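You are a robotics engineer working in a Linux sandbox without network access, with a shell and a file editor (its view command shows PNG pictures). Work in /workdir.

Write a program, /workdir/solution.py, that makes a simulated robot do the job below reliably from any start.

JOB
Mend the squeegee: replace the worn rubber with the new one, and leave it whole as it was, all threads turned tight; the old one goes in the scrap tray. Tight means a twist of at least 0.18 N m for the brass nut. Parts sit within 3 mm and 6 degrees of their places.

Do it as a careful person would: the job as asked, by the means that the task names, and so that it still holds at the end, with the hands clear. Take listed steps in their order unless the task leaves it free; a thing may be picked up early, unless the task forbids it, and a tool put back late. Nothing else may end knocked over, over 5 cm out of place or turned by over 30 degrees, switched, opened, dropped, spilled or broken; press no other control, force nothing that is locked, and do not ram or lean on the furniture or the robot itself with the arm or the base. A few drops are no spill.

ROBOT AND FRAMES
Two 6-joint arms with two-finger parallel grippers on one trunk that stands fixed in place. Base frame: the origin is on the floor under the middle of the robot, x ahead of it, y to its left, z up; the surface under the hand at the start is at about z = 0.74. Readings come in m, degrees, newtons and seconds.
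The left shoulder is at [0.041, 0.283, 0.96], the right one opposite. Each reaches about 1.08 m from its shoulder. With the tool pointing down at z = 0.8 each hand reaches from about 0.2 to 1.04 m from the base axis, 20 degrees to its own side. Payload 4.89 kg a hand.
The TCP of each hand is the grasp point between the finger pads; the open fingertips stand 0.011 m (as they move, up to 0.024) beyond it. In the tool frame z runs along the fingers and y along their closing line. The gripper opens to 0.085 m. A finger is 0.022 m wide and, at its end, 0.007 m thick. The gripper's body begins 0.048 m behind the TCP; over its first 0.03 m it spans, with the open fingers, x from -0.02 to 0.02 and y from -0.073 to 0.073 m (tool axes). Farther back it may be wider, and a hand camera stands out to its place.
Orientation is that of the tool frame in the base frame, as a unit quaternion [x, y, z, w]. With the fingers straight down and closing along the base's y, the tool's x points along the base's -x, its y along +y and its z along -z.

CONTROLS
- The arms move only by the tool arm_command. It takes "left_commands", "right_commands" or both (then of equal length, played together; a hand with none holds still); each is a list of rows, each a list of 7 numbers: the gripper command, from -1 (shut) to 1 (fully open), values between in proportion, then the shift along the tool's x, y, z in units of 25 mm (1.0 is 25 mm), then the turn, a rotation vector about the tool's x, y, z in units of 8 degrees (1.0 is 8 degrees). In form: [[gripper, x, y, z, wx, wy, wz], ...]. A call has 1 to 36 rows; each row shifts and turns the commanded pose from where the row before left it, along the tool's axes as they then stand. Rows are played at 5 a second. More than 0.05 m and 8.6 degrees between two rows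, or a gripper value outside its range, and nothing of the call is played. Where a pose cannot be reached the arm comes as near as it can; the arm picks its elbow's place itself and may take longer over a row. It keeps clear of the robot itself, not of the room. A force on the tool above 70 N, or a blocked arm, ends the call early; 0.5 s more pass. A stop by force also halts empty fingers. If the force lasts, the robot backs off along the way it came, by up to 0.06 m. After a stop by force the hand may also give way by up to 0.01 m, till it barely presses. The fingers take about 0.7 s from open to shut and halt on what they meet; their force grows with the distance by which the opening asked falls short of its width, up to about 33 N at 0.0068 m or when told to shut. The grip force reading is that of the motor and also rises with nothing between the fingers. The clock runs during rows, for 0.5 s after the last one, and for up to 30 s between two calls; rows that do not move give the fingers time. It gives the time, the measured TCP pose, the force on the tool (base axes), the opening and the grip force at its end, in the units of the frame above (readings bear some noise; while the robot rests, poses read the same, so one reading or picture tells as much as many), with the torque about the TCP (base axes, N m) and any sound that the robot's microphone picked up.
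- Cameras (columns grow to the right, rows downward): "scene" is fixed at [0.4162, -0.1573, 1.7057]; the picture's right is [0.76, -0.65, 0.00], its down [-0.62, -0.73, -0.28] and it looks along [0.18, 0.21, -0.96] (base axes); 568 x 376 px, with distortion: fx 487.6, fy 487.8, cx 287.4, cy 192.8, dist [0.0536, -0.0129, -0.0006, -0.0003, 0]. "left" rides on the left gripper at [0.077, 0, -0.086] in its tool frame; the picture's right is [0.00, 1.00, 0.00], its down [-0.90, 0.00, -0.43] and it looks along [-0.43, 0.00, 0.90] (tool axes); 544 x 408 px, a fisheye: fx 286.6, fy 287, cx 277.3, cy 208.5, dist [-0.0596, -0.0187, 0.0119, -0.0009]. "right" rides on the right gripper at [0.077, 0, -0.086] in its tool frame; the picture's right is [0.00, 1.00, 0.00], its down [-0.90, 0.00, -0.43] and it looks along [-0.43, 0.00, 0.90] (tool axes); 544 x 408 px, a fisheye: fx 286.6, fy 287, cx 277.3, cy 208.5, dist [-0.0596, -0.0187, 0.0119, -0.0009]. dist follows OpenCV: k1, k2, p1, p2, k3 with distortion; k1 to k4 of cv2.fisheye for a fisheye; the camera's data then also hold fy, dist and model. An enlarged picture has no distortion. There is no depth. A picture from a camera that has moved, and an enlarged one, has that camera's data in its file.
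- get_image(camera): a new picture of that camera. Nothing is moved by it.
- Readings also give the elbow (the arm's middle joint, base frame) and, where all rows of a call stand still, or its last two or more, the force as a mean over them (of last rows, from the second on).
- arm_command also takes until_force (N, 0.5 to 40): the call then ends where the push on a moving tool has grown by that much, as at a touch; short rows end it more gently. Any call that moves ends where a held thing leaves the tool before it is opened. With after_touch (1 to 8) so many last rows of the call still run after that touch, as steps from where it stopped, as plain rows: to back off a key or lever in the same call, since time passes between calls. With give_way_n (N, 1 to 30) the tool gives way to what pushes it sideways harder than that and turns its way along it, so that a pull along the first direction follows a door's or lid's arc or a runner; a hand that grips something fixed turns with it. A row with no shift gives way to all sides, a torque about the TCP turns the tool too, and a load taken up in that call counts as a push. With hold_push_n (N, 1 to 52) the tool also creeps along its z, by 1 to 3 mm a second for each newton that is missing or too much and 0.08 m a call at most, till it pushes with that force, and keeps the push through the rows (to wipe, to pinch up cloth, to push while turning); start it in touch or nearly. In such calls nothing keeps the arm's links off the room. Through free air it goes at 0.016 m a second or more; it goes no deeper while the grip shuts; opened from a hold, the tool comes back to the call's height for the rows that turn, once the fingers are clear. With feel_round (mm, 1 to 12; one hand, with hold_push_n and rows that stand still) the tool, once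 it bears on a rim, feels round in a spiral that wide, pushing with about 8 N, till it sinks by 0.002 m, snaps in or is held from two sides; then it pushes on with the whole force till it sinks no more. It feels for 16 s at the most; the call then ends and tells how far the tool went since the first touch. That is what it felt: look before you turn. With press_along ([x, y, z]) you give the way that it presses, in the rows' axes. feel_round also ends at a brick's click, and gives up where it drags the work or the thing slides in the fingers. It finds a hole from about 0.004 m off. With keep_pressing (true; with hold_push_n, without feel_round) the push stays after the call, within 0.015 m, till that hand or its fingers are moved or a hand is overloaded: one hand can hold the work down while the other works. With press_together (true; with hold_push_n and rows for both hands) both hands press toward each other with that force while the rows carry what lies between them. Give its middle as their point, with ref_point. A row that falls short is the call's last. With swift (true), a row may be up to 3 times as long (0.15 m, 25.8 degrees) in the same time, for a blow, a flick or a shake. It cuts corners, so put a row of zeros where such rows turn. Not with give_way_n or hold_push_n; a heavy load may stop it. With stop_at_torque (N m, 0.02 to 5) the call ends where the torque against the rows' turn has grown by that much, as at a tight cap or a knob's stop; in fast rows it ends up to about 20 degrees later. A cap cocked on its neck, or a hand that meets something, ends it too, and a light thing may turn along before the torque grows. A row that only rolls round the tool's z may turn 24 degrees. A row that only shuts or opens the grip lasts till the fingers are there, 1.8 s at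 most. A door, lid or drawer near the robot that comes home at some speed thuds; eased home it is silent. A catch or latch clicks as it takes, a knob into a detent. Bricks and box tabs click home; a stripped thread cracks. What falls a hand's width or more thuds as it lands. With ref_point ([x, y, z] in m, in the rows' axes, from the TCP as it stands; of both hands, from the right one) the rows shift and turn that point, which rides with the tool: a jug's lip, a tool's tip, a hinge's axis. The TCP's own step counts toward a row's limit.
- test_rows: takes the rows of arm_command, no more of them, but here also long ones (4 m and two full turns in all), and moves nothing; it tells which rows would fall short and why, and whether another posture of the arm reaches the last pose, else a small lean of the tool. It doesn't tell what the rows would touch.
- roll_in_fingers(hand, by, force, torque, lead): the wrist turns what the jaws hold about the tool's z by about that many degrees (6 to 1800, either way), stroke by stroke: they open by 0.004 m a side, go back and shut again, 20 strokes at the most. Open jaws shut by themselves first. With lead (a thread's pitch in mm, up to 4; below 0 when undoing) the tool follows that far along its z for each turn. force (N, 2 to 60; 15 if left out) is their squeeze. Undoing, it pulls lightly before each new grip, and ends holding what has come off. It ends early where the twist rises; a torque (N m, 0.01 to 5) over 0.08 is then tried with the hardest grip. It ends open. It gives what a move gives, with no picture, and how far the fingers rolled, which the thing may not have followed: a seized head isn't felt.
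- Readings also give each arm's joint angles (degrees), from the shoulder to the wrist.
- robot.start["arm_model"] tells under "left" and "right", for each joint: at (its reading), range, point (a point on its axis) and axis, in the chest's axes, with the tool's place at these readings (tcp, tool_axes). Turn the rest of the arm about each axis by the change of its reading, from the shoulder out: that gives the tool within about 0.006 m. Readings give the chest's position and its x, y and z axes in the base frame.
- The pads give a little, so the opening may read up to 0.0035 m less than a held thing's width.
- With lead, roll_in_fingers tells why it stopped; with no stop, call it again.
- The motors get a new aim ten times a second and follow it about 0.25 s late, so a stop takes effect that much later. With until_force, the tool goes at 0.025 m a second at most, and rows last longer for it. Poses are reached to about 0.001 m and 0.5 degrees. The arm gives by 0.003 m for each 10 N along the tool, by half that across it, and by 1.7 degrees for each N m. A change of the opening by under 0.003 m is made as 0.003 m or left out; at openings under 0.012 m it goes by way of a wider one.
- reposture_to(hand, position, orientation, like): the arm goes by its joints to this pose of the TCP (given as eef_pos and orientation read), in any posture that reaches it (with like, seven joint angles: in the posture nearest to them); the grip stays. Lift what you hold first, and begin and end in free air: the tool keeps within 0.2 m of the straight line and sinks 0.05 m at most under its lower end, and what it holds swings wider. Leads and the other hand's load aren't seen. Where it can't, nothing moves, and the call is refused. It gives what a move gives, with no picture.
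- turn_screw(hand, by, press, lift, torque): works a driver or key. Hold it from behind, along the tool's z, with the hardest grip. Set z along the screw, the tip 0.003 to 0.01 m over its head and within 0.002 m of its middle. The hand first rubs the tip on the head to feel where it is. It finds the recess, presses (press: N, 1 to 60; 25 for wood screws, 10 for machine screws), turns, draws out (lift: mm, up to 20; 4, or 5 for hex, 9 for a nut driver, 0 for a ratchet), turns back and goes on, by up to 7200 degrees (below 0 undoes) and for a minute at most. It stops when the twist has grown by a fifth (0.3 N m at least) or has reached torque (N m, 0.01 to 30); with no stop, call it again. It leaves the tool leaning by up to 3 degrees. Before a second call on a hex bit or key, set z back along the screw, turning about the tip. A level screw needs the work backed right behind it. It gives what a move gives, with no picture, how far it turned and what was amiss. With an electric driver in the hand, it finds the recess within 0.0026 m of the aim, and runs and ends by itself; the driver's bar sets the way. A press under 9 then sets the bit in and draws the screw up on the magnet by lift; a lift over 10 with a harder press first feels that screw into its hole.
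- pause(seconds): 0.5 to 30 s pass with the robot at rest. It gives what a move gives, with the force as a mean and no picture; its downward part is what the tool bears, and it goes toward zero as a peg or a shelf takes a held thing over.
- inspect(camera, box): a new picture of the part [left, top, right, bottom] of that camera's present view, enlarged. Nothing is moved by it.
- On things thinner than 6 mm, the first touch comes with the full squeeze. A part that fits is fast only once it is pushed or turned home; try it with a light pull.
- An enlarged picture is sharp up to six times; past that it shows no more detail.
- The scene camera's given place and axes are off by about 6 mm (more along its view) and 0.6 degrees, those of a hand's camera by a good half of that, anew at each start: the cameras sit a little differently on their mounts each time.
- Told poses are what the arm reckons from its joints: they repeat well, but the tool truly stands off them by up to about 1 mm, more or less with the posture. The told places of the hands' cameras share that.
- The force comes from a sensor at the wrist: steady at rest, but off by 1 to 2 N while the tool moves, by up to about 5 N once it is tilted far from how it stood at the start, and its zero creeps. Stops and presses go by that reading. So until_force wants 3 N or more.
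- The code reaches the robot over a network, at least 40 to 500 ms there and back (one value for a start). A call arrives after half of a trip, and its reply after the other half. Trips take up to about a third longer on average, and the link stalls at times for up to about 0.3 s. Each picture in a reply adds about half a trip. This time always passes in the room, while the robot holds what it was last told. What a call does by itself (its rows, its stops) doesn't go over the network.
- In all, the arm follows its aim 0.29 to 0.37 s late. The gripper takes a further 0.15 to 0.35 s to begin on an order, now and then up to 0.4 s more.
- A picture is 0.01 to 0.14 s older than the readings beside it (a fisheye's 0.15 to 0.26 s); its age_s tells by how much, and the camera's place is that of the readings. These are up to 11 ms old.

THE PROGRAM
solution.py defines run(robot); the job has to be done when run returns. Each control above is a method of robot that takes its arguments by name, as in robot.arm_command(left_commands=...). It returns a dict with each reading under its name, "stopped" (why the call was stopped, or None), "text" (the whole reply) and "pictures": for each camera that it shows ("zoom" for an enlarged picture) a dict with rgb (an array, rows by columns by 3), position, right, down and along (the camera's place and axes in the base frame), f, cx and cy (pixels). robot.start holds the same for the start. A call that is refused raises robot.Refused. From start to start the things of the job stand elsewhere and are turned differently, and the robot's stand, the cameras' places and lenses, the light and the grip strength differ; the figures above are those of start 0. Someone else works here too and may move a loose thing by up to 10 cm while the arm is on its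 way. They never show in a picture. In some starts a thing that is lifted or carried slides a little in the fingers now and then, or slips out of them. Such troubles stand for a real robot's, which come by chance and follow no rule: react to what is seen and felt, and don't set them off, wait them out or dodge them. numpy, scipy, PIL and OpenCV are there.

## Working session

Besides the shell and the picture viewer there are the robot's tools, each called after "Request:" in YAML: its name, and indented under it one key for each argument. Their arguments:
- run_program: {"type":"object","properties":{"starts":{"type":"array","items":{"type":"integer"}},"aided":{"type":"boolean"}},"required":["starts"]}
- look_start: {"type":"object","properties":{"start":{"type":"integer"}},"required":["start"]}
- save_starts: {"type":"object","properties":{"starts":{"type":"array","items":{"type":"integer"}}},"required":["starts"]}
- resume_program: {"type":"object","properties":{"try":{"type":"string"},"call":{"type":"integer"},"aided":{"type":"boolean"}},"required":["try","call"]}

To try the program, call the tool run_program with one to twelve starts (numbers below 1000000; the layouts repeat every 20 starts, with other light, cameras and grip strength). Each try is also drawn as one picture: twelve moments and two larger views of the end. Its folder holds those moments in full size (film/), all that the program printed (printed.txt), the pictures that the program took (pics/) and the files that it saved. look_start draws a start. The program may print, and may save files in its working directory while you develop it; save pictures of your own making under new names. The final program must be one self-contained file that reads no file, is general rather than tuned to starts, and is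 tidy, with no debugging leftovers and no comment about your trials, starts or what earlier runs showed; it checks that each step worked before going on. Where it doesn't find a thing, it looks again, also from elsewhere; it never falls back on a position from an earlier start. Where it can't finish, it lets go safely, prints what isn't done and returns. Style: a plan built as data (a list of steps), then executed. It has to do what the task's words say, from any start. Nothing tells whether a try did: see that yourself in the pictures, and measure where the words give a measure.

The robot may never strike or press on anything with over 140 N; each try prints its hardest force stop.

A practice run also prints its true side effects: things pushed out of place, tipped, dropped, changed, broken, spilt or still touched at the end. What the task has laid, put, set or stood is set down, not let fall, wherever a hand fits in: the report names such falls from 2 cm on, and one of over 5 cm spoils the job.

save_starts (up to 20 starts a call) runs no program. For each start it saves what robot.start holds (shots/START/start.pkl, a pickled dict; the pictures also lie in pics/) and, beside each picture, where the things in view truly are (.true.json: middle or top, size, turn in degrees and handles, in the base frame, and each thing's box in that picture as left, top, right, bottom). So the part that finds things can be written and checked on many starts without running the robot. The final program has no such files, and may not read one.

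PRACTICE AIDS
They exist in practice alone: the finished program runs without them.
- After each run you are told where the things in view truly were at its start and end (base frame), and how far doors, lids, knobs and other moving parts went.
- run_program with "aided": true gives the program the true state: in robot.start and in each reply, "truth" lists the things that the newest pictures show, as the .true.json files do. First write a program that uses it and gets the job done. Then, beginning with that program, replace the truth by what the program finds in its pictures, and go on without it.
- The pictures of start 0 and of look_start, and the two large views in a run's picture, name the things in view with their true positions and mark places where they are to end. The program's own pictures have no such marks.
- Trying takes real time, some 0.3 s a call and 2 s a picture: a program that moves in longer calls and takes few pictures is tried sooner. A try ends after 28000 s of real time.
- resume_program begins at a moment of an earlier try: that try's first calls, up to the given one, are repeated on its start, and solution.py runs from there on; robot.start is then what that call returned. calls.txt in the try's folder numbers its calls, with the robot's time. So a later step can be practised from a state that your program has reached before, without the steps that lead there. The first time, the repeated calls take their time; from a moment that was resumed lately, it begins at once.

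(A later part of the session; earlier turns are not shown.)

```bash
cd /workdir; d=$(ls -d runs/* | tail -1); head -14 $d/printed.txt; ls $d/pics
```

```text
board t 13.1 p [ 0.7206 -0.04    0.7633] e [0.  0.1 0. ] w 0.0853 gf 0.3 f [ 0.2 -0.2  0.2] tq [0.05 0.03 0.  ] j7 19.8 stopped in row 22 (right hand): the force on the tool changed by as much as was asked; the commanded pose now lies on the row's line, as far along as the tool got ["stopped in row 22 (right hand): the force on the tool changed by as much as was asked; the commanded pose now lies on the row's line, as far along as the tool got"]
board t 18.2 p [ 0.7192 -0.042   0.7704] e [-0.   0.3 -0.3] w 0.0652 gf 0.0 f [ 0.2 -0.1  0.9] tq [ 0.01  0.01 -0.01] j7 19.8 stopped in row 7 (right hand): the force on the tool changed by as much as was asked; the commanded pose now lies on the row's line, as far along as the tool got ["stopped in row 7 (right hand): the force on the tool changed by as much as was asked; the commanded pose now lies on the row's line, as far along as the tool got"]
board t 23.6 p [ 0.7196 -0.0405  0.7731] e [0. 0. 0.] w 0.0518 gf 0.0 f [0.2 0.1 0.4] tq [ 0.   -0.01 -0.01] j7 19.8 stopped in row 9 (right hand): the force on the tool changed by as much as was asked; the commanded pose now lies on the row's line, as far along as the tool got ["stopped in row 9 (right hand): the force on the tool changed by as much as was asked; the commanded pose now lies on the row's line, as far along as the tool got"]
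board t 28.7 p [ 0.7206 -0.0404  0.775 ] e [0. 0. 0.] w 0.04 gf 0.0 f [ 0.3 -0.4  0.4] tq [0.06 0.   0.  ] j7 19.8 stopped in row 7 (right hand): the force on the tool changed by as much as was asked; the commanded pose now lies on the row's line, as far along as the tool got ["stopped in row 7 (right hand): the force on the tool changed by as much as was asked; the commanded pose now lies on the row's line, as far along as the tool got"]
board t 33.5 p [ 0.72   -0.0397  0.7759] e [0. 0. 0.] w 0.0299 gf 0.1 f [ 0.2 -0.2  0.3] tq [ 0.02 -0.01  0.  ] j7 19.8 stopped in row 7 (right hand): the force on the tool changed by as much as was asked; the commanded pose now lies on the row's line, as far along as the tool got ["stopped in row 7 (right hand): the force on the tool changed by as much as was asked; the commanded pose now lies on the row's line, as far along as the tool got"]
board t 38.5 p [ 0.7194 -0.0405  0.7769] e [-0.  -0.1  0.1] w 0.0144 gf 0.1 f [ 0.1 -0.1  0. ] tq [ 0.01 -0.05  0.  ] j7 19.7 stopped in row 7 (right hand): the force on the tool changed by as much as was asked; the commanded pose now lies on the row's line, as far along as the tool got ["stopped in row 7 (right hand): the force on the tool changed by as much as was asked; the commanded pose now lies on the row's line, as far along as the tool got"]
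board t 43.5 p [ 0.7203 -0.0398  0.7766] e [-0.  -0.1  0.1] w 0.0 gf 24.6 f [-0.4 -0.6  0.3] tq [ 0.1  -0.05  0.  ] j7 19.7 stopped in row 9 (right hand): the force on the tool changed by as much as was asked; the commanded pose now lies on the row's line, as far along as the tool got ["stopped in row 9 (right hand): the force on the tool changed by as much as was asked; the commanded pose now lies on the row's line, as far along as the tool got"]
top t 52.7 p [ 0.5896 -0.0778  0.8004] e [90.  -0.2  0.2] w 0.0 gf 25.2 f [-0.1 -0.2  1.1] tq [ 0.03 -0.04 -0.01] j7 -69.5 stopped in row 13 (right hand): the force on the tool changed by as much as was asked; the commanded pose now lies on the row's line, as far along as the tool got ["stopped in row 13 (right hand): the force on the tool changed by as much as was asked; the commanded pose now lies on the row's line, as far along as the tool got"]
top t 59.5 p [ 0.6064 -0.0781  0.8002] e [89.8 -0.1 -0.1] w 0.0 gf 24.8 f [-0.7 -0.1  0.6] tq [ 0.05 -0.12 -0.02] j7 -69.9 stopped in row 13 (right hand): the force on the tool changed by as much as was asked; the commanded pose now lies on the row's line, as far along as the tool got ["stopped in row 13 (right hand): the force on the tool changed by as much as was asked; the commanded pose now lies on the row's line, as far along as the tool got"]
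top t 65.6 p [ 0.6293 -0.077   0.8032] e [90.   0.  -0.2] w 0.0 gf 24.8 f [-0.5 -0.2  0.8] tq [ 0.05 -0.09  0.  ] j7 -70.5 stopped in row 9 (right hand): the force on the tool changed by as much as was asked; the commanded pose now lies on the row's line, as far along as the tool got ["stopped in row 9 (right hand): the force on the tool changed by as much as was asked; the commanded pose now lies on the row's line, as far along as the tool got"]
top t 73.5 p [ 0.6569 -0.078   0.7933] e [90.  0.  0.] w 0.0 gf 25.0 f [ 0.3 -0.4  0.6] tq [ 0.07  0.03 -0.01] j7 -71.3 stopped in row 20 (right hand): the force on the tool changed by as much as was asked; the commanded pose now lies on the row's line, as far along as the tool got ["stopped in row 20 (right hand): the force on the tool changed by as much as was asked; the commanded pose now lies on the row's line, as far along as the tool got"]
at nut t 83.3 p [ 0.6293 -0.04    0.8057] e [-89.8   0.2  -0.3] w 0.04 gf 0.1 f [-0.3  0.  -0.3] tq [ 0.02 -0.06 -0.01] j7 112.2 None []
grip t 85.1 p [ 0.6293 -0.0401  0.8056] e [-89.8   0.2  -0.2] w 0.014 gf 32.5 f [-0.1  0.   0. ] tq [ 0.02 -0.08 -0.01] j7 112.2 None []
    [('brass nut', [0.629, 0.035, 0.789], -90.0, 0), ('brass nut', [0.629, -0.04, 0.789], -90.0, 0), ('brass nut', [0.629, -0.115, 0.789], -90.0, 0)]
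000_left.json
000_left.png
000_right.json
000_right.png
000_scene.json
000_scene.png
058_right.json
058_right.png
060_zoom.json
060_zoom.png
062_right.json
062_right.png
064_right.json
064_right.png
067_right.json
067_right.png
069_right.json
069_right.png
072_right.json
072_right.png
```

```bash
cd /workdir; cat > dev/lib.py <<'EOF'
import numpy as np, cv2
from scipy.spatial.transform import Rotation as Rot
np.set_printoptions(precision=4,suppress=True,linewidth=200)
def log(*a):
    with open('log.txt','a') as f: print(*a,file=f)
def down(yaw_deg=0.0, lean=0.0):
    return (Rot.from_euler('z', yaw_deg, degrees=True) * Rot.from_quat([0,1,0,0]) * Rot.from_euler('y', lean, degrees=True))
def reach(w): return float(np.interp(w,[0,.014,.03,.04,.052,.065,.0853],[.0246,.0249,.0239,.023,.0211,.0184,.0113]))
class Arm:
    def __init__(s, robot, side):
        s.robot=robot; s.side=side; s.take(robot.start); s.sync()
        s.grip=float(np.clip(s.width/0.085*2-1,-1,1))
        if robot.start[side+'_finger_force']>10: s.grip=-1.0
    def sync(s): s.p=s.mp.copy(); s.R=s.mR
    def take(s, r):
        s.r=r
        s.mp=np.array(r[s.side+'_eef_pos']); s.mR=Rot.from_quat(r[s.side+'_orientation'])
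        s.width=r[s.side+'_width']; s.f=np.array(r[s.side+'_ft_force']); s.t=np.array(r[s.side+'_ft_torque'])
        return r
    def rows(s,p,R,step=0.03,turn=8,n=1):
        p0=s.p;R0=s.R; p=np.array(p,float)
        rv=(R0.inv()*R).as_rotvec()
        n=int(max(n,np.ceil(np.linalg.norm(p-p0)/step),np.ceil(np.degrees(np.linalg.norm(rv))/turn)))
        out=[]
        for i in range(n):
            Ri=R0*Rot.from_rotvec(rv*i/n)
            out.append([s.grip,*(Ri.inv().apply((p-p0)/n)/0.025),*(np.degrees(rv)/n/8)])
        return [[float(x) for x in r] for r in out]
    def adv(s,rows):
        for r in rows:
            s.p=s.p+s.R.apply(np.array(r[1:4])*.025); s.R=s.R*Rot.from_rotvec(np.array(r[4:7])*8,degrees=True); s.grip=r[0]
    def cmd(s,rows,**k):
        r=s.take(s.robot.arm_command(**{s.side+'_commands':rows},**k))
        s.adv(rows)
        if r['stopped'] or 'hold_push_n' in k or 'give_way_n' in k: s.sync()
        return r
    def still(s,n=2): return [[s.grip,0,0,0,0,0,0]]*n
    def move(s,p,R=None,step=0.03,rest=0,**k):
        R=s.R if R is None else R
        rows=s.rows(p,R,step)+s.still(rest)
        for i in range(0,len(rows),36):
            r=s.cmd(rows[i:i+36],**k)
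            if r['stopped']: break
        return r
    def by(s,d,**k): return s.move(s.p+np.array(d),**k)
    def jaws(s,w,n=1):
        s.grip=float(np.clip(w/0.085*2-1,-1,1))
        return s.cmd(s.still(n))
    def roll(s,deg,dz=0,per=22.5,rest=0,**k):
        n=int(np.ceil(abs(deg)/per))
        return s.cmd([[s.grip,0,0,-dz/n/.025,0,0,-deg/n/8]]*n+s.still(rest),**k)
    def show(s,tag=''):
        e=(s.mR*down(0).inv()).as_euler('ZYX',degrees=True)
        log(tag,'t',s.r['time_s'],'p',s.mp,'d',((s.mp-s.p)*1000).round(1),'e',e.round(1),'w',s.width,'gf',s.r[s.side+'_finger_force'],'f',s.f,'tq',s.t,'STOP '+s.r['stopped'][:70] if s.r['stopped'] else '', [l for l in s.r['text'].split('\n') if not l.startswith(('left','right','chest','time','stopped'))] or '')
def truth(robot,cam='right',names=('nut',),y=None):
    r=robot.get_image(camera=cam)
    t=r['truth']
    t=t['things'] if isinstance(t,dict) else t
    log('   ',[(x['name'],x.get('centre'),x['yaw'],x.get('tilt')) for x in t if any(n in x['name'] for n in names) and (y is None or abs(x['centre'][1]-y)<.03)])
EOF
cat > dev/e1.py <<'EOF'
def run(robot):
    R=Arm(robot,'right'); L=Arm(robot,'left')
    L.move([0.5,0.4,1.05],down(0))
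    R.move([0.629,-0.04,0.85],down(-90)); R.jaws(0.045)
    R.move([0.629,-0.04,0.806],down(-90),rest=2); R.show('at nut')
    R.jaws(0,2); R.show('grip')
    for k in range(10):
        R.roll(3,rest=3); R.show('t')
    R.roll(150,rest=2); R.show('t')
    for k in range(20):
        R.jaws(0.045); R.roll(-180,dz=0.0005); R.jaws(0,1); R.show('grip')
        R.roll(180,rest=3); R.show('turn')
        R.by([0,0,.002],rest=3); R.show('pull')
        if R.f[2]>-2: break
        R.by([0,0,-.002])
        if k%2: truth(robot,y=-.04)
    truth(robot,y=-.04)
    R.by([0,0,.02],rest=3); R.show('up')
    truth(robot,y=-.04)
    robot.inspect(camera='right',box=[217,190,337,310])
EOF
cat dev/lib.py dev/e1.py > solution.py
```

```text
(no output)
```

Request:
run_program:
  starts: [0]
  aided: true

```text
start 0: the program ran to its end; ended at 176 s after 96 calls; force stops 0; side effects: sq nut1 is still touched; picture: runs/005_start0/film.png
truly, at the start (base frame, m): new rubber middle [0.631, -0.255, 0.764], turned 0.0 degrees; clamp bar middle [0.629, -0.04, 0.774], turned -90.0 degrees; brass nut middle [0.629, 0.035, 0.789], turned -90.0 degrees; brass nut middle [0.629, -0.04, 0.789], turned -90.0 degrees; brass nut middle [0.629, -0.115, 0.789], turned -90.0 degrees; worn rubber middle [0.639, -0.04, 0.764], turned -90.0 degrees; scrap top [0.631, 0.2, 0.756], turned -90.0 degrees; scrap tray middle [0.631, 0.2, 0.766], turned -90.0 degrees; squeegee handle middle [0.605, -0.04, 0.77], turned -90.0 degrees; number two stencil middle [0.396, 0.35, 0.748], turned -94.0 degrees; mending board middle [0.631, -0.04, 0.752], turned -90.0 degrees; letter a stencil middle [0.636, 0.49, 0.748], turned -178.0 degrees
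truly, at the end (base frame, m): new rubber middle [0.631, -0.255, 0.764], turned 0.0 degrees; clamp bar middle [0.629, -0.04, 0.774], turned -90.0 degrees; brass nut middle [0.63, 0.035, 0.789], turned -90.0 degrees; brass nut middle [0.628, -0.04, 0.814], turned 90.0 degrees; brass nut middle [0.628, -0.115, 0.789], turned -90.0 degrees; worn rubber middle [0.639, -0.04, 0.764], turned -90.0 degrees; scrap top [0.631, 0.2, 0.756], turned -90.0 degrees; squeegee handle middle [0.605, -0.04, 0.77], turned -90.0 degrees; mending board middle [0.631, -0.04, 0.752], turned -90.0 degrees; scrap tray middle [0.631, 0.2, 0.766], turned -90.0 degrees; squeegee leaflet middle [0.899, 0.012, 0.873], turned -89.0 degrees; number two stencil middle [0.396, 0.35, 0.748], turned -94.0 degrees; letter a stencil middle [0.636, 0.49, 0.748], turned -178.0 degrees
```

```bash
cd /workdir; d=$(ls -d runs/* | tail -1); ls $d; cat $(find $d -name log.txt); ls $d/pics | tail -3
```

```text
calls.txt
film
film.png
log.txt
pics
printed.txt
solution.py
at nut t 9.0 p [ 0.629  -0.0402  0.8065] d [-0.  -0.2  0.5] e [-90.1  -0.   -0.2] w 0.0454 gf 0.1 f [ 0.4 -0.3  0. ] tq [ 0.06  0.03 -0.01]  
grip t 10.9 p [ 0.6291 -0.0403  0.8067] d [ 0.1 -0.3  0.7] e [-90.1  -0.   -0.2] w 0.014 gf 33.0 f [ 0.8 -0.1  0.1] tq [ 0.02  0.03 -0.01]  
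t t 12.6 p [ 0.6291 -0.0403  0.8067] d [ 0.1 -0.3  0.7] e [-87.2   0.   -0.2] w 0.014 gf 32.8 f [ 0.3 -0.6  0.1] tq [ 0.06  0.   -0.08]  
t t 14.2 p [ 0.6291 -0.0403  0.8067] d [ 0.1 -0.3  0.7] e [-84.    0.   -0.2] w 0.014 gf 33.1 f [-0.3  0.1 -0.5] tq [-0.02 -0.08 -0.06]  
t t 15.9 p [ 0.6292 -0.0403  0.8067] d [ 0.2 -0.3  0.7] e [-81.    0.   -0.2] w 0.0137 gf 33.3 f [-0.1  0.   0.2] tq [ 0.02 -0.04 -0.04]  
t t 17.6 p [ 0.6292 -0.0403  0.8067] d [ 0.2 -0.3  0.7] e [-78.    0.   -0.2] w 0.0137 gf 32.5 f [ 0.  -0.2 -0.1] tq [ 0.03  0.   -0.02]  
t t 19.3 p [ 0.6292 -0.0403  0.8067] d [ 0.2 -0.3  0.7] e [-75.3   0.   -0.2] w 0.0137 gf 32.4 f [ 0.2 -0.5 -0.2] tq [ 0.09 -0.01 -0.01]  
t t 21.0 p [ 0.6293 -0.0403  0.8067] d [ 0.3 -0.3  0.7] e [-72.   -0.1  -0.1] w 0.0133 gf 32.8 f [-0.1 -0.5  0.3] tq [ 0.07 -0.06  0.01]  
t t 22.7 p [ 0.6293 -0.0403  0.8067] d [ 0.3 -0.3  0.7] e [-69.   -0.1  -0.1] w 0.0133 gf 32.4 f [-0.4 -0.4  0. ] tq [ 0.11 -0.06 -0.07]  
t t 24.4 p [ 0.6293 -0.0402  0.8067] d [ 0.3 -0.2  0.7] e [-66.1  -0.1  -0.1] w 0.013 gf 33.1 f [-0.6 -0.4  0.2] tq [ 0.13 -0.05 -0.12]  
t t 26.1 p [ 0.6293 -0.0402  0.8067] d [ 0.3 -0.2  0.7] e [-63.1  -0.1  -0.1] w 0.013 gf 32.9 f [0.3 0.4 0.3] tq [-0.11 -0.03 -0.04]  
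t t 27.7 p [ 0.6293 -0.0402  0.8067] d [ 0.3 -0.2  0.7] e [-59.9   0.    0. ] w 0.013 gf 32.4 f [-0.1 -0.4  0.5] tq [-0.09 -0.04 -0.04]  
t t 30.4 p [ 0.6286 -0.0396  0.807 ] d [-0.4  0.4  1. ] e [90.3  0.  -0.2] w 0.013 gf 32.6 f [-0.8  0.   2.7] tq [ 0.08  0.05 -0.04]  
grip t 36.1 p [ 0.6291 -0.0405  0.8071] d [ 0.1 -0.5  0.6] e [-90.2  -0.1  -0.2] w 0.013 gf 33.1 f [ 0.2 -0.1 -0.2] tq [ 0.04  0.03 -0.02]  
turn t 39.2 p [ 0.6289 -0.0402  0.8078] d [-0.1 -0.2  1.3] e [89.8  0.1  0.1] w 0.013 gf 32.8 f [-0.4 -0.2  0.3] tq [ 0.06 -0.04  0.02]  
pull t 40.8 p [ 0.6289 -0.0402  0.8078] d [-0.1 -0.2 -0.7] e [89.8  0.1  0.1] w 0.013 gf 32.4 f [-0.2  0.  -3.1] tq [ 0.05 -0.03  0.02]  
grip t 48.0 p [ 0.6291 -0.04    0.8079] d [0.1 0.  0.9] e [-90.2   0.1   0.1] w 0.013 gf 32.9 f [-0.5 -0.5 -0.7] tq [ 0.11 -0.02 -0.04]  
turn t 51.1 p [ 0.6292 -0.0406  0.8083] d [ 0.2 -0.6  1.3] e [89.8  0.2 -0. ] w 0.013 gf 32.7 f [ 0.3 -0.4 -0.1] tq [ 0.06 -0.04  0.01]  
pull t 52.8 p [ 0.6293 -0.0406  0.8085] d [ 0.3 -0.6 -0.5] e [89.7  0.1 -0.1] w 0.013 gf 33.0 f [ 0.2  0.  -5.7] tq [ 0.02 -0.05  0.  ]  
    [('brass nut', [0.629, -0.041, 0.79], 68.0, 0)]
grip t 60.2 p [ 0.6292 -0.0403  0.8083] d [ 0.2 -0.3  0.8] e [-90.2   0.1  -0.1] w 0.013 gf 32.7 f [-0.5 -0.5  0.1] tq [ 0.08 -0.12 -0.01]  
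turn t 63.2 p [ 0.6292 -0.0404  0.8088] d [ 0.2 -0.4  1.3] e [89.8  0.1  0.1] w 0.013 gf 32.7 f [ 0.  -0.5  0. ] tq [ 0.1  -0.03  0.01]  
pull t 64.9 p [ 0.6293 -0.0403  0.8089] d [ 0.3 -0.3 -0.6] e [89.8  0.2 -0. ] w 0.013 gf 33.1 f [-0.2 -0.5 -5.8] tq [ 0.08 -0.12  0.  ]  
grip t 71.8 p [ 0.6295 -0.0401  0.8101] d [ 0.5 -0.1  2.1] e [-90.1   0.2  -0. ] w 0.013 gf 32.9 f [-0.4  0.1 -0.1] tq [ 0.   -0.04 -0.02]  
turn t 74.9 p [ 0.6293 -0.0402  0.8107] d [ 0.3 -0.2  2.7] e [90.2  0.1 -0.1] w 0.013 gf 32.5 f [-0.5  0.2  2.2] tq [-0.04 -0.01 -0.03]  
pull t 76.6 p [ 0.6293 -0.0402  0.8107] d [ 0.3 -0.2  0.7] e [90.2  0.1 -0.1] w 0.013 gf 32.5 f [ 0.1  0.4 -3.4] tq [-0.02 -0.02  0.02]  
    [('brass nut', [0.629, -0.04, 0.791], 69.0, 0)]
grip t 83.9 p [ 0.6293 -0.0401  0.8104] d [ 0.3 -0.1  1.9] e [-90.    0.   -0.2] w 0.013 gf 33.0 f [-0.2 -0.2 -0.3] tq [ 0.03 -0.09 -0.01]  
turn t 86.9 p [ 0.6291 -0.0402  0.8109] d [ 0.1 -0.2  2.4] e [89.8  0.2 -0. ] w 0.013 gf 33.4 f [ 0.1 -0.3  0.3] tq [ 0.06  0.01 -0.02]  
pull t 88.6 p [ 0.6291 -0.0402  0.8109] d [ 0.1 -0.2  0.4] e [89.8  0.2 -0. ] w 0.013 gf 33.2 f [ 0.1 -0.1 -2.9] tq [ 0.07 -0.02 -0.01]  
grip t 95.5 p [ 0.629  -0.04    0.8109] d [-0.   0.   1.9] e [-90.2   0.2  -0.1] w 0.013 gf 32.9 f [ 0.2 -0.4 -0.3] tq [ 0.06 -0.04 -0.03]  
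turn t 98.6 p [ 0.629  -0.0405  0.8114] d [-0.  -0.5  2.4] e [89.8  0.2 -0. ] w 0.013 gf 32.9 f [0.1 0.2 0. ] tq [-0.02 -0.06 -0.01]  
pull t 100.2 p [ 0.6291 -0.0406  0.8118] d [ 0.1 -0.6  0.8] e [89.8  0.2 -0. ] w 0.013 gf 33.0 f [-0.2  0.1 -5.5] tq [ 0.   -0.1  -0.01]  
    [('brass nut', [0.629, -0.04, 0.792], 68.0, 0)]
grip t 107.2 p [ 0.6292 -0.0403  0.8123] d [ 0.2 -0.3  2.8] e [-90.   0.   0.] w 0.013 gf 33.1 f [-0.2 -0.1  0. ] tq [ 0.02 -0.08 -0.02]  
turn t 110.3 p [ 0.6291 -0.04    0.8127] d [0.1 0.  3.2] e [90.3  0.1 -0.1] w 0.013 gf 32.9 f [-0.6 -0.2  2.3] tq [ 0.03  0.   -0.04]  
pull t 112.0 p [ 0.6291 -0.0402  0.8127] d [ 0.1 -0.2  1.2] e [90.2  0.1 -0.1] w 0.013 gf 32.6 f [-0.1 -0.1 -3. ] tq [ 0.06 -0.07  0.01]  
grip t 119.6 p [ 0.6292 -0.0402  0.8126] d [ 0.2 -0.2  2.6] e [-90.    0.1  -0.2] w 0.013 gf 32.4 f [0.4 0.5 0.4] tq [-0.07  0.01 -0.02]  
turn t 122.7 p [ 0.6292 -0.0406  0.8131] d [ 0.2 -0.6  3.1] e [90.   0.1  0.1] w 0.013 gf 32.4 f [ 0.  -0.3 -0.2] tq [-0.05 -0.18 -0.01]  
pull t 124.3 p [ 0.6291 -0.0403  0.8134] d [ 0.1 -0.3  1.4] e [89.8  0.   0.2] w 0.013 gf 32.8 f [-0.4 -0.5 -5.7] tq [ 0.04 -0.13 -0.03]  
    [('brass nut', [0.629, -0.041, 0.793], 68.0, 0)]
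grip t 132.2 p [ 0.6291 -0.0403  0.8137] d [ 0.1 -0.3  3.2] e [-90.2   0.1  -0.2] w 0.013 gf 32.8 f [-0.1  0.2 -0.3] tq [ 0.   -0.06 -0.02]  
turn t 135.3 p [ 0.6289 -0.0401  0.8141] d [-0.1 -0.1  3.6] e [89.8  0.2 -0. ] w 0.013 gf 33.1 f [-0.4  0.1  0.6] tq [ 0.03 -0.04 -0.01]  
pull t 137.0 p [ 0.6289 -0.0401  0.8141] d [-0.1 -0.1  1.6] e [89.8  0.2 -0. ] w 0.013 gf 32.7 f [ 0.2  0.1 -2.9] tq [ 0.03 -0.01  0.01]  
grip t 143.7 p [ 0.6289 -0.04    0.814 ] d [-0.1  0.   3. ] e [-90.2   0.2  -0.1] w 0.013 gf 32.2 f [ 0.   0.  -0.3] tq [ 0.01 -0.06 -0.02]  
turn t 146.8 p [ 0.6288 -0.0406  0.8145] d [-0.2 -0.6  3.5] e [89.9  0.1  0.1] w 0.013 gf 33.0 f [ 0.1  0.1 -0.1] tq [ 0.   -0.06 -0.01]  
pull t 148.5 p [ 0.6289 -0.0407  0.8146] d [-0.1 -0.7  1.6] e [89.9  0.2 -0. ] w 0.013 gf 33.1 f [-0.3  0.1 -5.7] tq [ 0.02 -0.12  0.01]  
    [('brass nut', [0.629, -0.041, 0.794], 69.0, 0)]
grip t 155.7 p [ 0.629  -0.0404  0.8153] d [-0.  -0.4  3.8] e [-90.2   0.1  -0.1] w 0.013 gf 33.4 f [ 0.3  0.  -0.3] tq [ 0.03  0.   -0.02]  
turn t 158.7 p [ 0.6291 -0.0401  0.8158] d [ 0.1 -0.1  4.3] e [90.2  0.2  0. ] w 0.013 gf 33.2 f [-0.8 -0.1  2.8] tq [ 0.03 -0.04 -0.05]  
pull t 160.4 p [ 0.6291 -0.0401  0.8158] d [ 0.1 -0.1  2.3] e [90.   0.2  0. ] w 0.013 gf 32.9 f [ 0.  -0.2 -2.7] tq [ 0.07 -0.04  0.01]  
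grip t 168.0 p [ 0.629  -0.0402  0.8192] d [-0.  -0.2  7.2] e [-90.2   0.1   0.1] w 0.0036 gf 28.5 f [-1.1 -1.3  6.3] tq [0.09 0.04 0.01]  
turn t 171.1 p [ 0.629  -0.04    0.8193] d [-0.   0.   7.3] e [90.   0.   0.2] w 0.0036 gf 28.7 f [-0.3 -0.1  6.7] tq [-0.03  0.11 -0.01]  
pull t 172.8 p [ 0.6291 -0.04    0.8193] d [0.1 0.  5.3] e [90.   0.   0.2] w 0.0036 gf 29.2 f [ 0.1 -0.1  2.6] tq [ 0.    0.08 -0.01]  
    [('brass nut', [0.629, -0.04, 0.795], 90.0, 0)]
up t 174.8 p [ 0.6287 -0.0402  0.8379] d [-0.3 -0.2  3.9] e [90.  -0.1  0.2] w 0.0036 gf 28.3 f [ 0.1 -0.2 -0.4] tq [ 0.03  0.   -0.01]  
    [('brass nut', [0.628, -0.04, 0.814], 90.0, 0)]
121_right.png
122_zoom.json
122_zoom.png
```

```bash
cd /workdir; cat > dev/e1.py <<'EOF'
def run(robot):
    R=Arm(robot,'right')
    robot.inspect(camera='right',box=[217,190,337,330])
    R.move([0.6295,-0.04,0.8255],down(90),rest=2); R.show('over')
    R.move([0.6295,-0.04,0.815],down(90),step=0.0005,until_force=3); R.show('touch'); truth(robot,y=-.04)
    R.by([0,0,-.001],rest=3); R.show('press')
    for k in range(4):
        R.roll(-45,dz=-.000125,rest=2); R.show('turn')
    truth(robot,y=-.04)
    R.by([0,0,.003],rest=3); R.show('pull'); truth(robot,y=-.04)
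    R.by([0,0,-.002],rest=1)
    z=0.8115
    for k in range(16):
        R.jaws(0.045); R.sync()
        d=R.R.inv().apply(np.array([0.629,-0.04,z])-R.p)/.025
        R.cmd([[R.grip,*d,0,0,0]]+[[R.grip,0,0,0,0,0,-22.5/8]]*8+[[-1,0,0,0,0,0,0]]); R.show('grip')
        R.roll(-180,dz=-.0005,rest=0,stop_at_torque=0.12); R.show('turn'); z-=.0005
        if k%3==0: truth(robot,y=-.04)
        if R.r['stopped']: break
    truth(robot,y=-.04)
    for k in range(22):
        R.roll(-4,rest=3); R.show('tight')
        if k%3==0: truth(robot,y=-.04)
    R.jaws(0.045); truth(robot)
EOF
cat dev/lib.py dev/e1.py > solution.py
```

```text
(no output)
```

Request:
resume_program:
  try: "005_start0"
  call: 94
  aided: true

```text
start 0: the program ran to its end; ended at 333 s after 86 calls; force stops 0; side effects: none; picture: runs/006_start0/film.png
truly, at the start (base frame, m): new rubber middle [0.631, -0.255, 0.764], turned 0.0 degrees; clamp bar middle [0.629, -0.04, 0.774], turned -90.0 degrees; brass nut middle [0.629, 0.035, 0.789], turned -90.0 degrees; brass nut middle [0.629, -0.04, 0.789], turned -90.0 degrees; brass nut middle [0.629, -0.115, 0.789], turned -90.0 degrees; worn rubber middle [0.639, -0.04, 0.764], turned -90.0 degrees; scrap top [0.631, 0.2, 0.756], turned -90.0 degrees; scrap tray middle [0.631, 0.2, 0.766], turned -90.0 degrees; squeegee handle middle [0.605, -0.04, 0.77], turned -90.0 degrees; number two stencil middle [0.396, 0.35, 0.748], turned -94.0 degrees; mending board middle [0.631, -0.04, 0.752], turned -90.0 degrees; letter a stencil middle [0.636, 0.49, 0.748], turned -178.0 degrees
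truly, at the end (base frame, m): new rubber middle [0.631, -0.255, 0.764], turned 0.0 degrees; clamp bar middle [0.629, -0.04, 0.774], turned -91.0 degrees; brass nut middle [0.63, 0.035, 0.789], turned -90.0 degrees; brass nut middle [0.629, -0.04, 0.789], turned 27.0 degrees; brass nut middle [0.628, -0.115, 0.789], turned -90.0 degrees; worn rubber middle [0.639, -0.04, 0.764], turned -91.0 degrees; scrap top [0.631, 0.2, 0.756], turned -90.0 degrees; squeegee handle middle [0.605, -0.04, 0.77], turned -91.0 degrees; mending board middle [0.631, -0.04, 0.752], turned -90.0 degrees; scrap tray middle [0.631, 0.2, 0.766], turned -90.0 degrees; squeegee leaflet middle [0.899, 0.012, 0.873], turned -89.0 degrees; number two stencil middle [0.396, 0.35, 0.748], turned -94.0 degrees; letter a stencil middle [0.636, 0.49, 0.748], turned -178.0 degrees
```

```bash
cd /workdir; d=$(ls -d runs/* | tail -1); ls $d; cat $(find $d -name log.txt); ls $d/pics | grep zoom
```

```text
calls.txt
film
film.png
log.txt
pics
printed.txt
solution.py
over t 176.7 p [ 0.6299 -0.0409  0.8256] d [ 0.4 -0.9  0.1] e [90.   0.   0.2] w 0.0036 gf 28.8 f [-0.6  0.5  0.2] tq [-0.04 -0.09 -0.01]  
touch t 180.1 p [ 0.6296 -0.0408  0.8191] d [0. 0. 0.] e [90.   0.1  0.2] w 0.0036 gf 29.4 f [-0.4 -0.1  0. ] tq [ 0.02 -0.01  0.  ] STOP stopped in row 13 (right hand): the force on the tool changed by as mu 
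    [('brass nut', [0.629, -0.041, 0.795], 90.0, 0)]
press t 182.1 p [ 0.6297 -0.0407  0.8191] d [0.1 0.1 1. ] e [90.   0.2  0.3] w 0.0036 gf 29.4 f [-2.2 -2.4  2.9] tq [-0.01  0.03  0.  ]  
turn t 183.8 p [ 0.6295 -0.0407  0.8189] d [-0.1  0.1  0.9] e [44.9 -0.   0.1] w 0.0036 gf 29.1 f [-0.6 -0.4  2.4] tq [0.04 0.   0.04]  
turn t 185.4 p [ 0.6295 -0.0406  0.8188] d [-0.1  0.2  0.9] e [0.  0.  0.1] w 0.0036 gf 28.6 f [-0.9 -0.8  2.7] tq [ 0.09 -0.07  0.03]  
turn t 187.1 p [ 0.6295 -0.0405  0.8187] d [-0.1  0.3  1. ] e [-45.3   0.    0.1] w 0.0036 gf 28.7 f [-0.6 -0.3  2.2] tq [ 0.03 -0.06  0.04]  
turn t 188.9 p [ 0.6296 -0.0405  0.8186] d [0.  0.3 1. ] e [-90.2   0.1   0.1] w 0.0036 gf 28.9 f [-0.6 -0.3  3. ] tq [ 0.04 -0.09  0.03]  
    [('brass nut', [0.629, -0.041, 0.794], -90.0, 0)]
pull t 190.9 p [ 0.6296 -0.0405  0.8188] d [ 0.   0.3 -1.8] e [-90.    0.1   0.1] w 0.0036 gf 29.3 f [-0.7 -0.3 -5.2] tq [ 0.06 -0.14  0.  ]  
    [('brass nut', [0.629, -0.041, 0.795], -90.0, 0)]
grip t 198.1 p [ 0.6291 -0.0399  0.8115] d [0.1 0.1 0. ] e [90.2 -0.   0.2] w 0.014 gf 32.7 f [ 0.3 -0.3  0.5] tq [ 0.04 -0.1   0.03]  
turn t 200.6 p [ 0.6288 -0.0404  0.8111] d [-0.2 -0.4  0.1] e [-90.   -0.2   0.1] w 0.014 gf 33.1 f [-0.5 -3.   0.5] tq [ 0.01 -0.05  0.01]  
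    [('brass nut', [0.629, -0.04, 0.794], 90.0, 0)]
grip t 206.5 p [ 0.6289 -0.0401  0.8109] d [-0.1 -0.1 -0.1] e [90.1  0.   0. ] w 0.014 gf 33.0 f [-0.5 -0.2 -0.4] tq [ 0.07 -0.07  0.  ]  
turn t 208.9 p [ 0.6285 -0.0395  0.8104] d [-0.5  0.5 -0.1] e [-90.2   0.1   0.2] w 0.014 gf 33.0 f [2.2 3.  0.2] tq [0.03 0.02 0.03]  
grip t 214.3 p [ 0.6294 -0.0402  0.8102] d [ 0.4 -0.2 -0.3] e [90.2 -0.   0.3] w 0.014 gf 32.6 f [-0.5 -0.1  0.3] tq [ 0.02  0.02 -0.01]  
turn t 216.8 p [ 0.6295 -0.0395  0.8096] d [ 0.5  0.5 -0.4] e [-90.    0.2   0.2] w 0.014 gf 32.9 f [-0.2  0.2  0.3] tq [0.   0.   0.04]  
grip t 222.2 p [ 0.6289 -0.0402  0.8096] d [-0.1 -0.2 -0.4] e [90.  -0.1 -0.1] w 0.014 gf 33.0 f [ 0.5 -0.2  0.3] tq [ 0.07 -0.03  0.03]  
turn t 224.6 p [ 0.629  -0.0398  0.8091] d [-0.   0.2 -0.4] e [-90.2   0.2  -0. ] w 0.014 gf 32.7 f [ 2.1  2.1 -0.4] tq [0.05 0.03 0.02]  
    [('brass nut', [0.629, -0.04, 0.792], -91.0, 0)]
grip t 231.1 p [ 0.6288 -0.0402  0.8093] d [-0.2 -0.2 -0.2] e [90.2 -0.   0.2] w 0.014 gf 32.5 f [0.5 0.5 0.4] tq [ 0.02 -0.07  0.01]  
turn t 233.7 p [ 0.629  -0.0401  0.809 ] d [ 0.  -0.1 -0. ] e [-90.2   0.    0.2] w 0.014 gf 33.0 f [ 0.1 -0.1  2.7] tq [0.05 0.02 0.02]  
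grip t 239.2 p [ 0.6292 -0.0406  0.8089] d [ 0.2 -0.6 -0.1] e [90.2 -0.1 -0.1] w 0.014 gf 33.3 f [-0.1  0.4 -0.2] tq [-0.01  0.02  0.03]  
turn t 241.7 p [ 0.629  -0.0398  0.8084] d [-0.   0.2 -0.1] e [-90.1   0.    0.2] w 0.014 gf 32.9 f [-0.9  0.3  1.7] tq [ 0.05 -0.08  0.03]  
grip t 247.9 p [ 0.6293 -0.0405  0.8086] d [ 0.3 -0.5  0.1] e [90.2 -0.1 -0.1] w 0.014 gf 33.2 f [ 0.4 -0.2  0.2] tq [0.05 0.03 0.02]  
turn t 250.4 p [ 0.6295 -0.0398  0.8081] d [0.5 0.2 0.1] e [-89.9  -0.1   0.1] w 0.014 gf 33.4 f [0.2 0.8 0. ] tq [-0.07 -0.02  0.03]  
    [('brass nut', [0.629, -0.04, 0.791], 88.0, 0)]
grip t 256.4 p [ 0.6293 -0.0397  0.8075] d [ 0.3  0.3 -0.5] e [89.8 -0.2  0.1] w 0.014 gf 32.6 f [-0.5  0.  -0.1] tq [ 0.03 -0.1   0.  ]  
turn t 258.9 p [ 0.6291 -0.0405  0.8068] d [ 0.1 -0.5 -0.7] e [-89.8  -0.2   0.2] w 0.014 gf 32.4 f [-1.1 -0.7 -0.3] tq [ 0.07 -0.07  0.03]  
grip t 264.9 p [ 0.6291 -0.0402  0.807 ] d [ 0.1 -0.2 -0.5] e [90.  0.  0.] w 0.014 gf 32.5 f [-0.3 -0.3 -0.1] tq [ 0.08 -0.08 -0.02]  
turn t 267.7 p [ 0.6288 -0.0399  0.8065] d [-0.2  0.1 -0.5] e [-90.2   0.    0.2] w 0.014 gf 32.8 f [ 1.4  1.7 -0.3] tq [ 0.06 -0.05  0.04]  
grip t 273.1 p [ 0.6289 -0.0399  0.8067] d [-0.1  0.1 -0.3] e [90.2 -0.1  0.1] w 0.014 gf 33.5 f [ 0.   0.5 -0.2] tq [-0.02  0.04  0.01]  
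turn t 276.0 p [ 0.6289 -0.0404  0.8065] d [-0.1 -0.4 -0. ] e [-90.    0.    0.2] w 0.014 gf 32.5 f [-0.1  0.   0.3] tq [ 0.02 -0.02  0.02]  
    [('brass nut', [0.629, -0.04, 0.789], -92.0, 0)]
grip t 281.7 p [ 0.629  -0.0404  0.8055] d [ 0.  -0.4 -1. ] e [90.2 -0.1 -0.1] w 0.014 gf 32.6 f [-0.6 -0.2 -0.1] tq [ 0.03 -0.04  0.04]  
turn t 284.2 p [ 0.629  -0.0399  0.805 ] d [-0.   0.1 -1. ] e [-89.7   0.    0. ] w 0.014 gf 32.7 f [0.4 0.1 0.3] tq [0.02 0.   0.14]  
grip t 289.8 p [ 0.629  -0.0398  0.8062] d [0.  0.2 0.2] e [90.2 -0.2  0.1] w 0.014 gf 33.0 f [-0.3  0.1  0. ] tq [ 0.   -0.03  0.02]  
turn t 290.8 p [ 0.629  -0.0398  0.8062] d [0. 0. 0.] e [89.  -0.2  0. ] w 0.0137 gf 33.1 f [ 0.1  0.2 -0.1] tq [ 0.01  0.02 -0.02] STOP stopped in row 2 (right hand): the torque grew by the amount asked; th 
    [('brass nut', [0.629, -0.04, 0.789], 100.0, 0)]
tight t 292.8 p [ 0.6291 -0.0398  0.8061] d [ 0.1  0.  -0.1] e [85.5 -0.2  0. ] w 0.0137 gf 32.7 f [-0.3 -0.5 -0.4] tq [ 0.08 -0.06  0.02]  
    [('brass nut', [0.629, -0.04, 0.789], 97.0, 0)]
tight t 294.8 p [ 0.6291 -0.0397  0.8061] d [ 0.1  0.1 -0.1] e [81.5 -0.2  0. ] w 0.0133 gf 32.8 f [ 0.   0.  -0.3] tq [ 0.02 -0.04 -0.02]  
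tight t 296.5 p [ 0.6291 -0.0397  0.8061] d [ 0.1  0.1 -0.1] e [77.4 -0.2  0. ] w 0.0133 gf 33.0 f [0.1 0.2 0. ] tq [-0.02 -0.01  0.05]  
tight t 298.2 p [ 0.6291 -0.0397  0.8061] d [ 0.1  0.1 -0.1] e [73.4 -0.2  0. ] w 0.0133 gf 33.2 f [-0.3 -0.5 -0.1] tq [ 0.11 -0.04  0.04]  
    [('brass nut', [0.629, -0.04, 0.789], 94.0, 0)]
tight t 300.2 p [ 0.6292 -0.0398  0.8061] d [ 0.2  0.  -0.1] e [69.5 -0.3  0.1] w 0.013 gf 32.5 f [ 0.  -0.3  0.1] tq [ 0.03 -0.05  0.1 ]  
tight t 301.9 p [ 0.6291 -0.0398  0.8061] d [ 0.1  0.  -0.1] e [65.6 -0.3 -0. ] w 0.013 gf 33.0 f [0.2 0.7 0.5] tq [-0.13 -0.14  0.13]  
tight t 303.6 p [ 0.6292 -0.0399  0.8061] d [ 0.2 -0.1 -0.1] e [61.8 -0.3 -0. ] w 0.013 gf 33.0 f [0.4 0.3 0.1] tq [-0.04 -0.1   0.16]  
    [('brass nut', [0.629, -0.04, 0.789], 84.0, 0)]
tight t 305.6 p [ 0.6292 -0.0399  0.8061] d [ 0.2 -0.1 -0.1] e [57.9 -0.3 -0. ] w 0.013 gf 32.4 f [-0.8 -0.8  1. ] tq [ 0.05 -0.02  0.13]  
tight t 307.4 p [ 0.6292 -0.0399  0.8061] d [ 0.2 -0.1 -0.1] e [54.  -0.3 -0. ] w 0.013 gf 33.1 f [ 0.6  0.3 -0.2] tq [-0.04 -0.06  0.17]  
tight t 309.1 p [ 0.6292 -0.0399  0.8061] d [ 0.2 -0.1 -0.1] e [49.7 -0.3 -0.1] w 0.0133 gf 33.0 f [ 0.8  0.  -0.6] tq [ 0.   -0.1   0.26]  
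    [('brass nut', [0.629, -0.04, 0.789], 72.0, 0)]
tight t 311.1 p [ 0.6294 -0.04    0.8061] d [ 0.4 -0.2 -0.1] e [45.9 -0.3  0. ] w 0.0133 gf 32.9 f [ 1.4 -0.1  0. ] tq [-0.08  0.    0.22]  
tight t 312.8 p [ 0.6295 -0.04    0.8061] d [ 0.5 -0.2 -0.1] e [41.8 -0.3  0.1] w 0.0133 gf 32.5 f [ 2.4 -1.4 -0.3] tq [ 0.06 -0.13  0.29]  
tight t 314.5 p [ 0.6294 -0.04    0.8061] d [ 0.4 -0.2 -0.1] e [38.2 -0.3  0. ] w 0.0133 gf 33.1 f [ 1.8 -2.3 -0.2] tq [ 0.06 -0.14  0.28]  
    [('brass nut', [0.629, -0.04, 0.789], 62.0, 0)]
tight t 316.5 p [ 0.6295 -0.0399  0.8061] d [ 0.5 -0.1 -0.1] e [33.8 -0.3  0. ] w 0.0133 gf 32.8 f [ 2.5 -2.  -0.2] tq [-0.08 -0.08  0.33]  
tight t 318.1 p [ 0.6295 -0.04    0.8061] d [ 0.5 -0.2 -0.1] e [30.1 -0.2  0.2] w 0.0133 gf 33.1 f [-0.7 -1.4  0.8] tq [-0.22  0.01  0.37]  
tight t 319.8 p [ 0.6295 -0.0399  0.8061] d [ 0.5 -0.1 -0.1] e [26.2 -0.4  0. ] w 0.0137 gf 32.8 f [ 2.9 -1.  -0.4] tq [-0.24 -0.08  0.37]  
    [('brass nut', [0.629, -0.04, 0.789], 50.0, 0)]
tight t 321.8 p [ 0.6295 -0.0399  0.806 ] d [ 0.5 -0.1 -0.2] e [22.  -0.2 -0. ] w 0.0137 gf 32.7 f [-0.2 -0.1 -0.2] tq [ 0.16 -0.24  0.44]  
tight t 323.5 p [ 0.6295 -0.0399  0.806 ] d [ 0.5 -0.1 -0.2] e [18.1 -0.2 -0. ] w 0.0137 gf 33.3 f [ 0.6 -2.  -0.1] tq [ 0.01 -0.13  0.39]  
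tight t 325.1 p [ 0.6295 -0.0399  0.806 ] d [ 0.5 -0.1 -0.2] e [14.4 -0.1  0.1] w 0.0137 gf 33.0 f [ 2.5 -1.1 -0.3] tq [-0.13 -0.05  0.5 ]  
    [('brass nut', [0.629, -0.04, 0.789], 39.0, 0)]
tight t 327.2 p [ 0.6295 -0.0399  0.806 ] d [ 0.5 -0.1 -0.2] e [10.4 -0.2 -0. ] w 0.0137 gf 32.8 f [ 1.5  0.4 -0.4] tq [-0.01 -0.16  0.52]  
tight t 328.8 p [ 0.6295 -0.0399  0.806 ] d [ 0.5 -0.1 -0.2] e [ 6.3 -0.1  0.1] w 0.014 gf 33.2 f [-1.5 -0.3  1.5] tq [-0.18  0.07  0.55]  
tight t 330.5 p [ 0.6295 -0.0399  0.8059] d [ 0.5 -0.1 -0.3] e [ 2.6 -0.1 -0. ] w 0.014 gf 32.9 f [-2.2 -1.4  4.5] tq [-0.08  0.16  0.54]  
    [('brass nut', [0.629, -0.04, 0.789], 28.0, 0)]
    [('brass nut', [0.63, 0.035, 0.789], -90.0, 0), ('brass nut', [0.629, -0.04, 0.789], 27.0, 0), ('brass nut', [0.628, -0.115, 0.789], -90.0, 0)]
122_zoom.json
122_zoom.png
```

```bash
cd /workdir; cat > dev/lib.py <<'EOF'
import numpy as np, cv2, json
from scipy.spatial.transform import Rotation as Rot
np.set_printoptions(precision=4,suppress=True,linewidth=200)
def log(*a):
    with open('log.txt','a') as f: print(*a,file=f)
def down(yaw_deg=0.0, lean=0.0):
    return (Rot.from_euler('z', yaw_deg, degrees=True) * Rot.from_quat([0,1,0,0]) * Rot.from_euler('y', lean, degrees=True))
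def reach(w): return float(np.interp(w,[0,.014,.03,.04,.052,.065,.0853],[.0246,.0249,.0239,.023,.0211,.0184,.0113]))
def G(w): return float(np.clip(w/0.085*2-1,-1,1))
class Arm:
    def __init__(s, robot, side):
        s.robot=robot; s.side=side; s.take(robot.start)
        s.grip=G(s.width)
        if robot.start[side+'_finger_force']>10: s.grip=-1.0
    def take(s, r):
        s.r=r
        s.p=np.array(r[s.side+'_eef_pos']); s.R=Rot.from_quat(r[s.side+'_orientation'])
        s.width=r[s.side+'_width']; s.f=np.array(r[s.side+'_ft_force']); s.t=np.array(r[s.side+'_ft_torque'])
        return r
    @property
    def yaw(s): return (s.R*down(0).inv()).as_euler('ZYX',degrees=True)[0]
    def rows(s,p,R,step=0.03,turn=8,n=1,p0=None,R0=None):
        p0=s.p if p0 is None else np.array(p0);R0=s.R if R0 is None else R0; p=np.array(p,float)
        rv=(R0.inv()*R).as_rotvec()
        n=int(max(n,np.ceil(np.linalg.norm(p-p0)/step),np.ceil(np.degrees(np.linalg.norm(rv))/turn)))
        out=[]
        for i in range(n):
            Ri=R0*Rot.from_rotvec(rv*i/n)
            out.append([s.grip,*(Ri.inv().apply((p-p0)/n)/0.025),*(np.degrees(rv)/n/8)])
        return [[float(x) for x in r] for r in out]
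    def cmd(s,rows,**k):
        r=s.take(s.robot.arm_command(**{s.side+'_commands':rows},**k)); s.grip=rows[-1][0]
        return r
    def still(s,n=2,w=None): return [[s.grip if w is None else G(w),0,0,0,0,0,0]]*n
    def move(s,p,R=None,step=0.03,rest=0,**k):
        R=s.R if R is None else R
        rows=s.rows(p,R,step)+s.still(rest)
        for i in range(0,len(rows),36):
            r=s.cmd(rows[i:i+36],**k)
            if r['stopped']: break
        return r
    def exact(s,p,R,tol=.0003):
        s.move(p,R,rest=1)
        for _ in range(3):
            if np.linalg.norm(s.p-p)<tol: break
            s.move(p,R,rest=1)
    def by(s,d,**k): return s.move(s.p+np.array(d),**k)
    def jaws(s,w,n=1): return s.cmd(s.still(n,w))
    def rollrows(s,deg,dz=0,g=None,per=22.5):
        n=int(np.ceil(abs(deg)/per))
        return [[s.grip if g is None else g,0,0,-dz/n/.025,0,0,-deg/n/8]]*n
    def roll(s,deg,dz=0,per=22.5,rest=0,**k):
        return s.cmd(s.rollrows(deg,dz,per=per)+s.still(rest),**k)
    def show(s,tag=''):
        e=(s.R*down(0).inv()).as_euler('ZYX',degrees=True)
        log(s.side[0],tag,'t',s.r['time_s'],'p',s.p,'e',e.round(1),'w',s.width,'gf',s.r[s.side+'_finger_force'],'f',s.f,'tq',s.t,'STOP '+s.r['stopped'][:70] if s.r['stopped'] else '', [l for l in s.r['text'].split('\n') if not l.startswith(('left','right','chest','time','stopped'))] or '')
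    def pic(s,tag,at=None,size=.06):
        import pickle
        r=s.robot.get_image(camera=s.side); c=r['pictures'][s.side]
        out={'wide':c,'truth':r.get('truth'),'p':s.p,'q':s.R.as_quat(),'w':s.width,'side':s.side}
        if at is not None:
            d=np.array(at)-c['position']; x,y,z=d@c['right'],d@c['down'],d@c['along']
            rr=np.hypot(x,y); th=np.arctan2(rr,z); u=c['cx']+c['f']*th*x/rr; v=c['cy']+c['f']*th*y/rr; h=c['f']*size/2/np.linalg.norm(d)
            out['zoom']=s.robot.inspect(camera=s.side,box=[int(max(0,u-h)),int(max(0,v-h)),int(min(544,u+h)),int(min(408,v+h))])['pictures']['zoom']
        pickle.dump(out,open(f'{tag}.pkl','wb'))
        return things(r)
def things(r):
    t=r.get('truth') or []
    return t['things'] if isinstance(t,dict) else t
def find(t,name): return [x for x in t if name in x['name']]
def truth(robot,cam='right',names=('nut',),y=None):
    t=things(robot.get_image(camera=cam))
    log('   ',[(x['name'],x.get('centre'),x['yaw'],x.get('tilt')) for x in t if any(n in x['name'] for n in names) and (y is None or abs(x['centre'][1]-y)<.03)])
    return t
EOF
cat > dev/e1.py <<'EOF'
def run(robot):
    A={k:Arm(robot,k) for k in('left','right')}
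    c=np.array(find(things(robot.start),'clamp bar')[0]['centre']); c[2]=0
    def park(a): a.move([a.p[0],a.p[1],max(a.p[2],.9)]); a.move([.5,c[1]*.5+(.42 if a.side=='left' else -.42),1.0],down(0),step=.04)
    main='left' if c[1]>0.03 else 'right'; other='right' if main=='left' else 'left'
    for side in (other,main):
        a=A[side]; park(A['left' if side=='right' else 'right'])
        a.move(c+[0,0,.96],down(0),rest=2,step=.04); a.pic(f'{side}_survey')
        for i,(yaw,z,dx) in enumerate([(0,.85,.02),(90,.87,0),(0,.87,-.04),(-90,.85,0)]):
            a.move(c+[dx,0,z],down(yaw),rest=2); a.show('cal'); a.pic(f'{side}_cal{i}',c+[0,0,.789],.07)
    for k,u in enumerate((-.075,0,.075)):
        n=c+[0,u,0]; z=.779+.0025+reach(.014)
        a.grip=G(.044); a.exact(n+[0,0,.84],down(-90)); a.pic(f'nut{k}_on',n+[0,0,.789])
        a.exact(n+[0,0,z],down(-90)); a.show('at')
        for i in range(20):
            rows=a.rows(n+[0,0,z+min(i,12)*.0005],down(-90))+a.still(1,0)+a.rollrows(180,.0005*(i<12),-1)
            if i<12: a.cmd(rows+a.still(1,.044)+a.rollrows(-180,0,G(.044))); a.show('stroke'); continue
            a.cmd(rows); a.by([0,0,.003],rest=3); a.show('pull')
            if a.f[2]>-1.5: break
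            a.by([0,0,-.003]); a.cmd(a.still(1,.044)+a.rollrows(-180,0,G(.044)))
        a.move(n+[0,0,.835],down(90),rest=1); a.show('up'); a.pic(f'nut{k}_held',a.p-[0,0,.017])
        q=c+[-.108,u,0]
        a.move(q+[0,0,.835],down(90)); a.move(q+[0,0,.786],down(90)); a.show('over')
        a.move(q+[0,0,.774],down(90),step=.001,until_force=3); a.show('set')
        a.jaws(.03); a.move(q+[0,0,.84],down(90),rest=2); a.pic(f'nut{k}_parked',q+[0,0,.762])
    a.grip=1; a.move(c+[0,0,.96],down(0),rest=2); a.pic('survey2')
    a.move(c+[0,0,.85],down(0),rest=2); a.pic('studs',c+[0,0,.788],.05)
EOF
cat dev/lib.py dev/e1.py > solution.py
```

```text
(no output)
```

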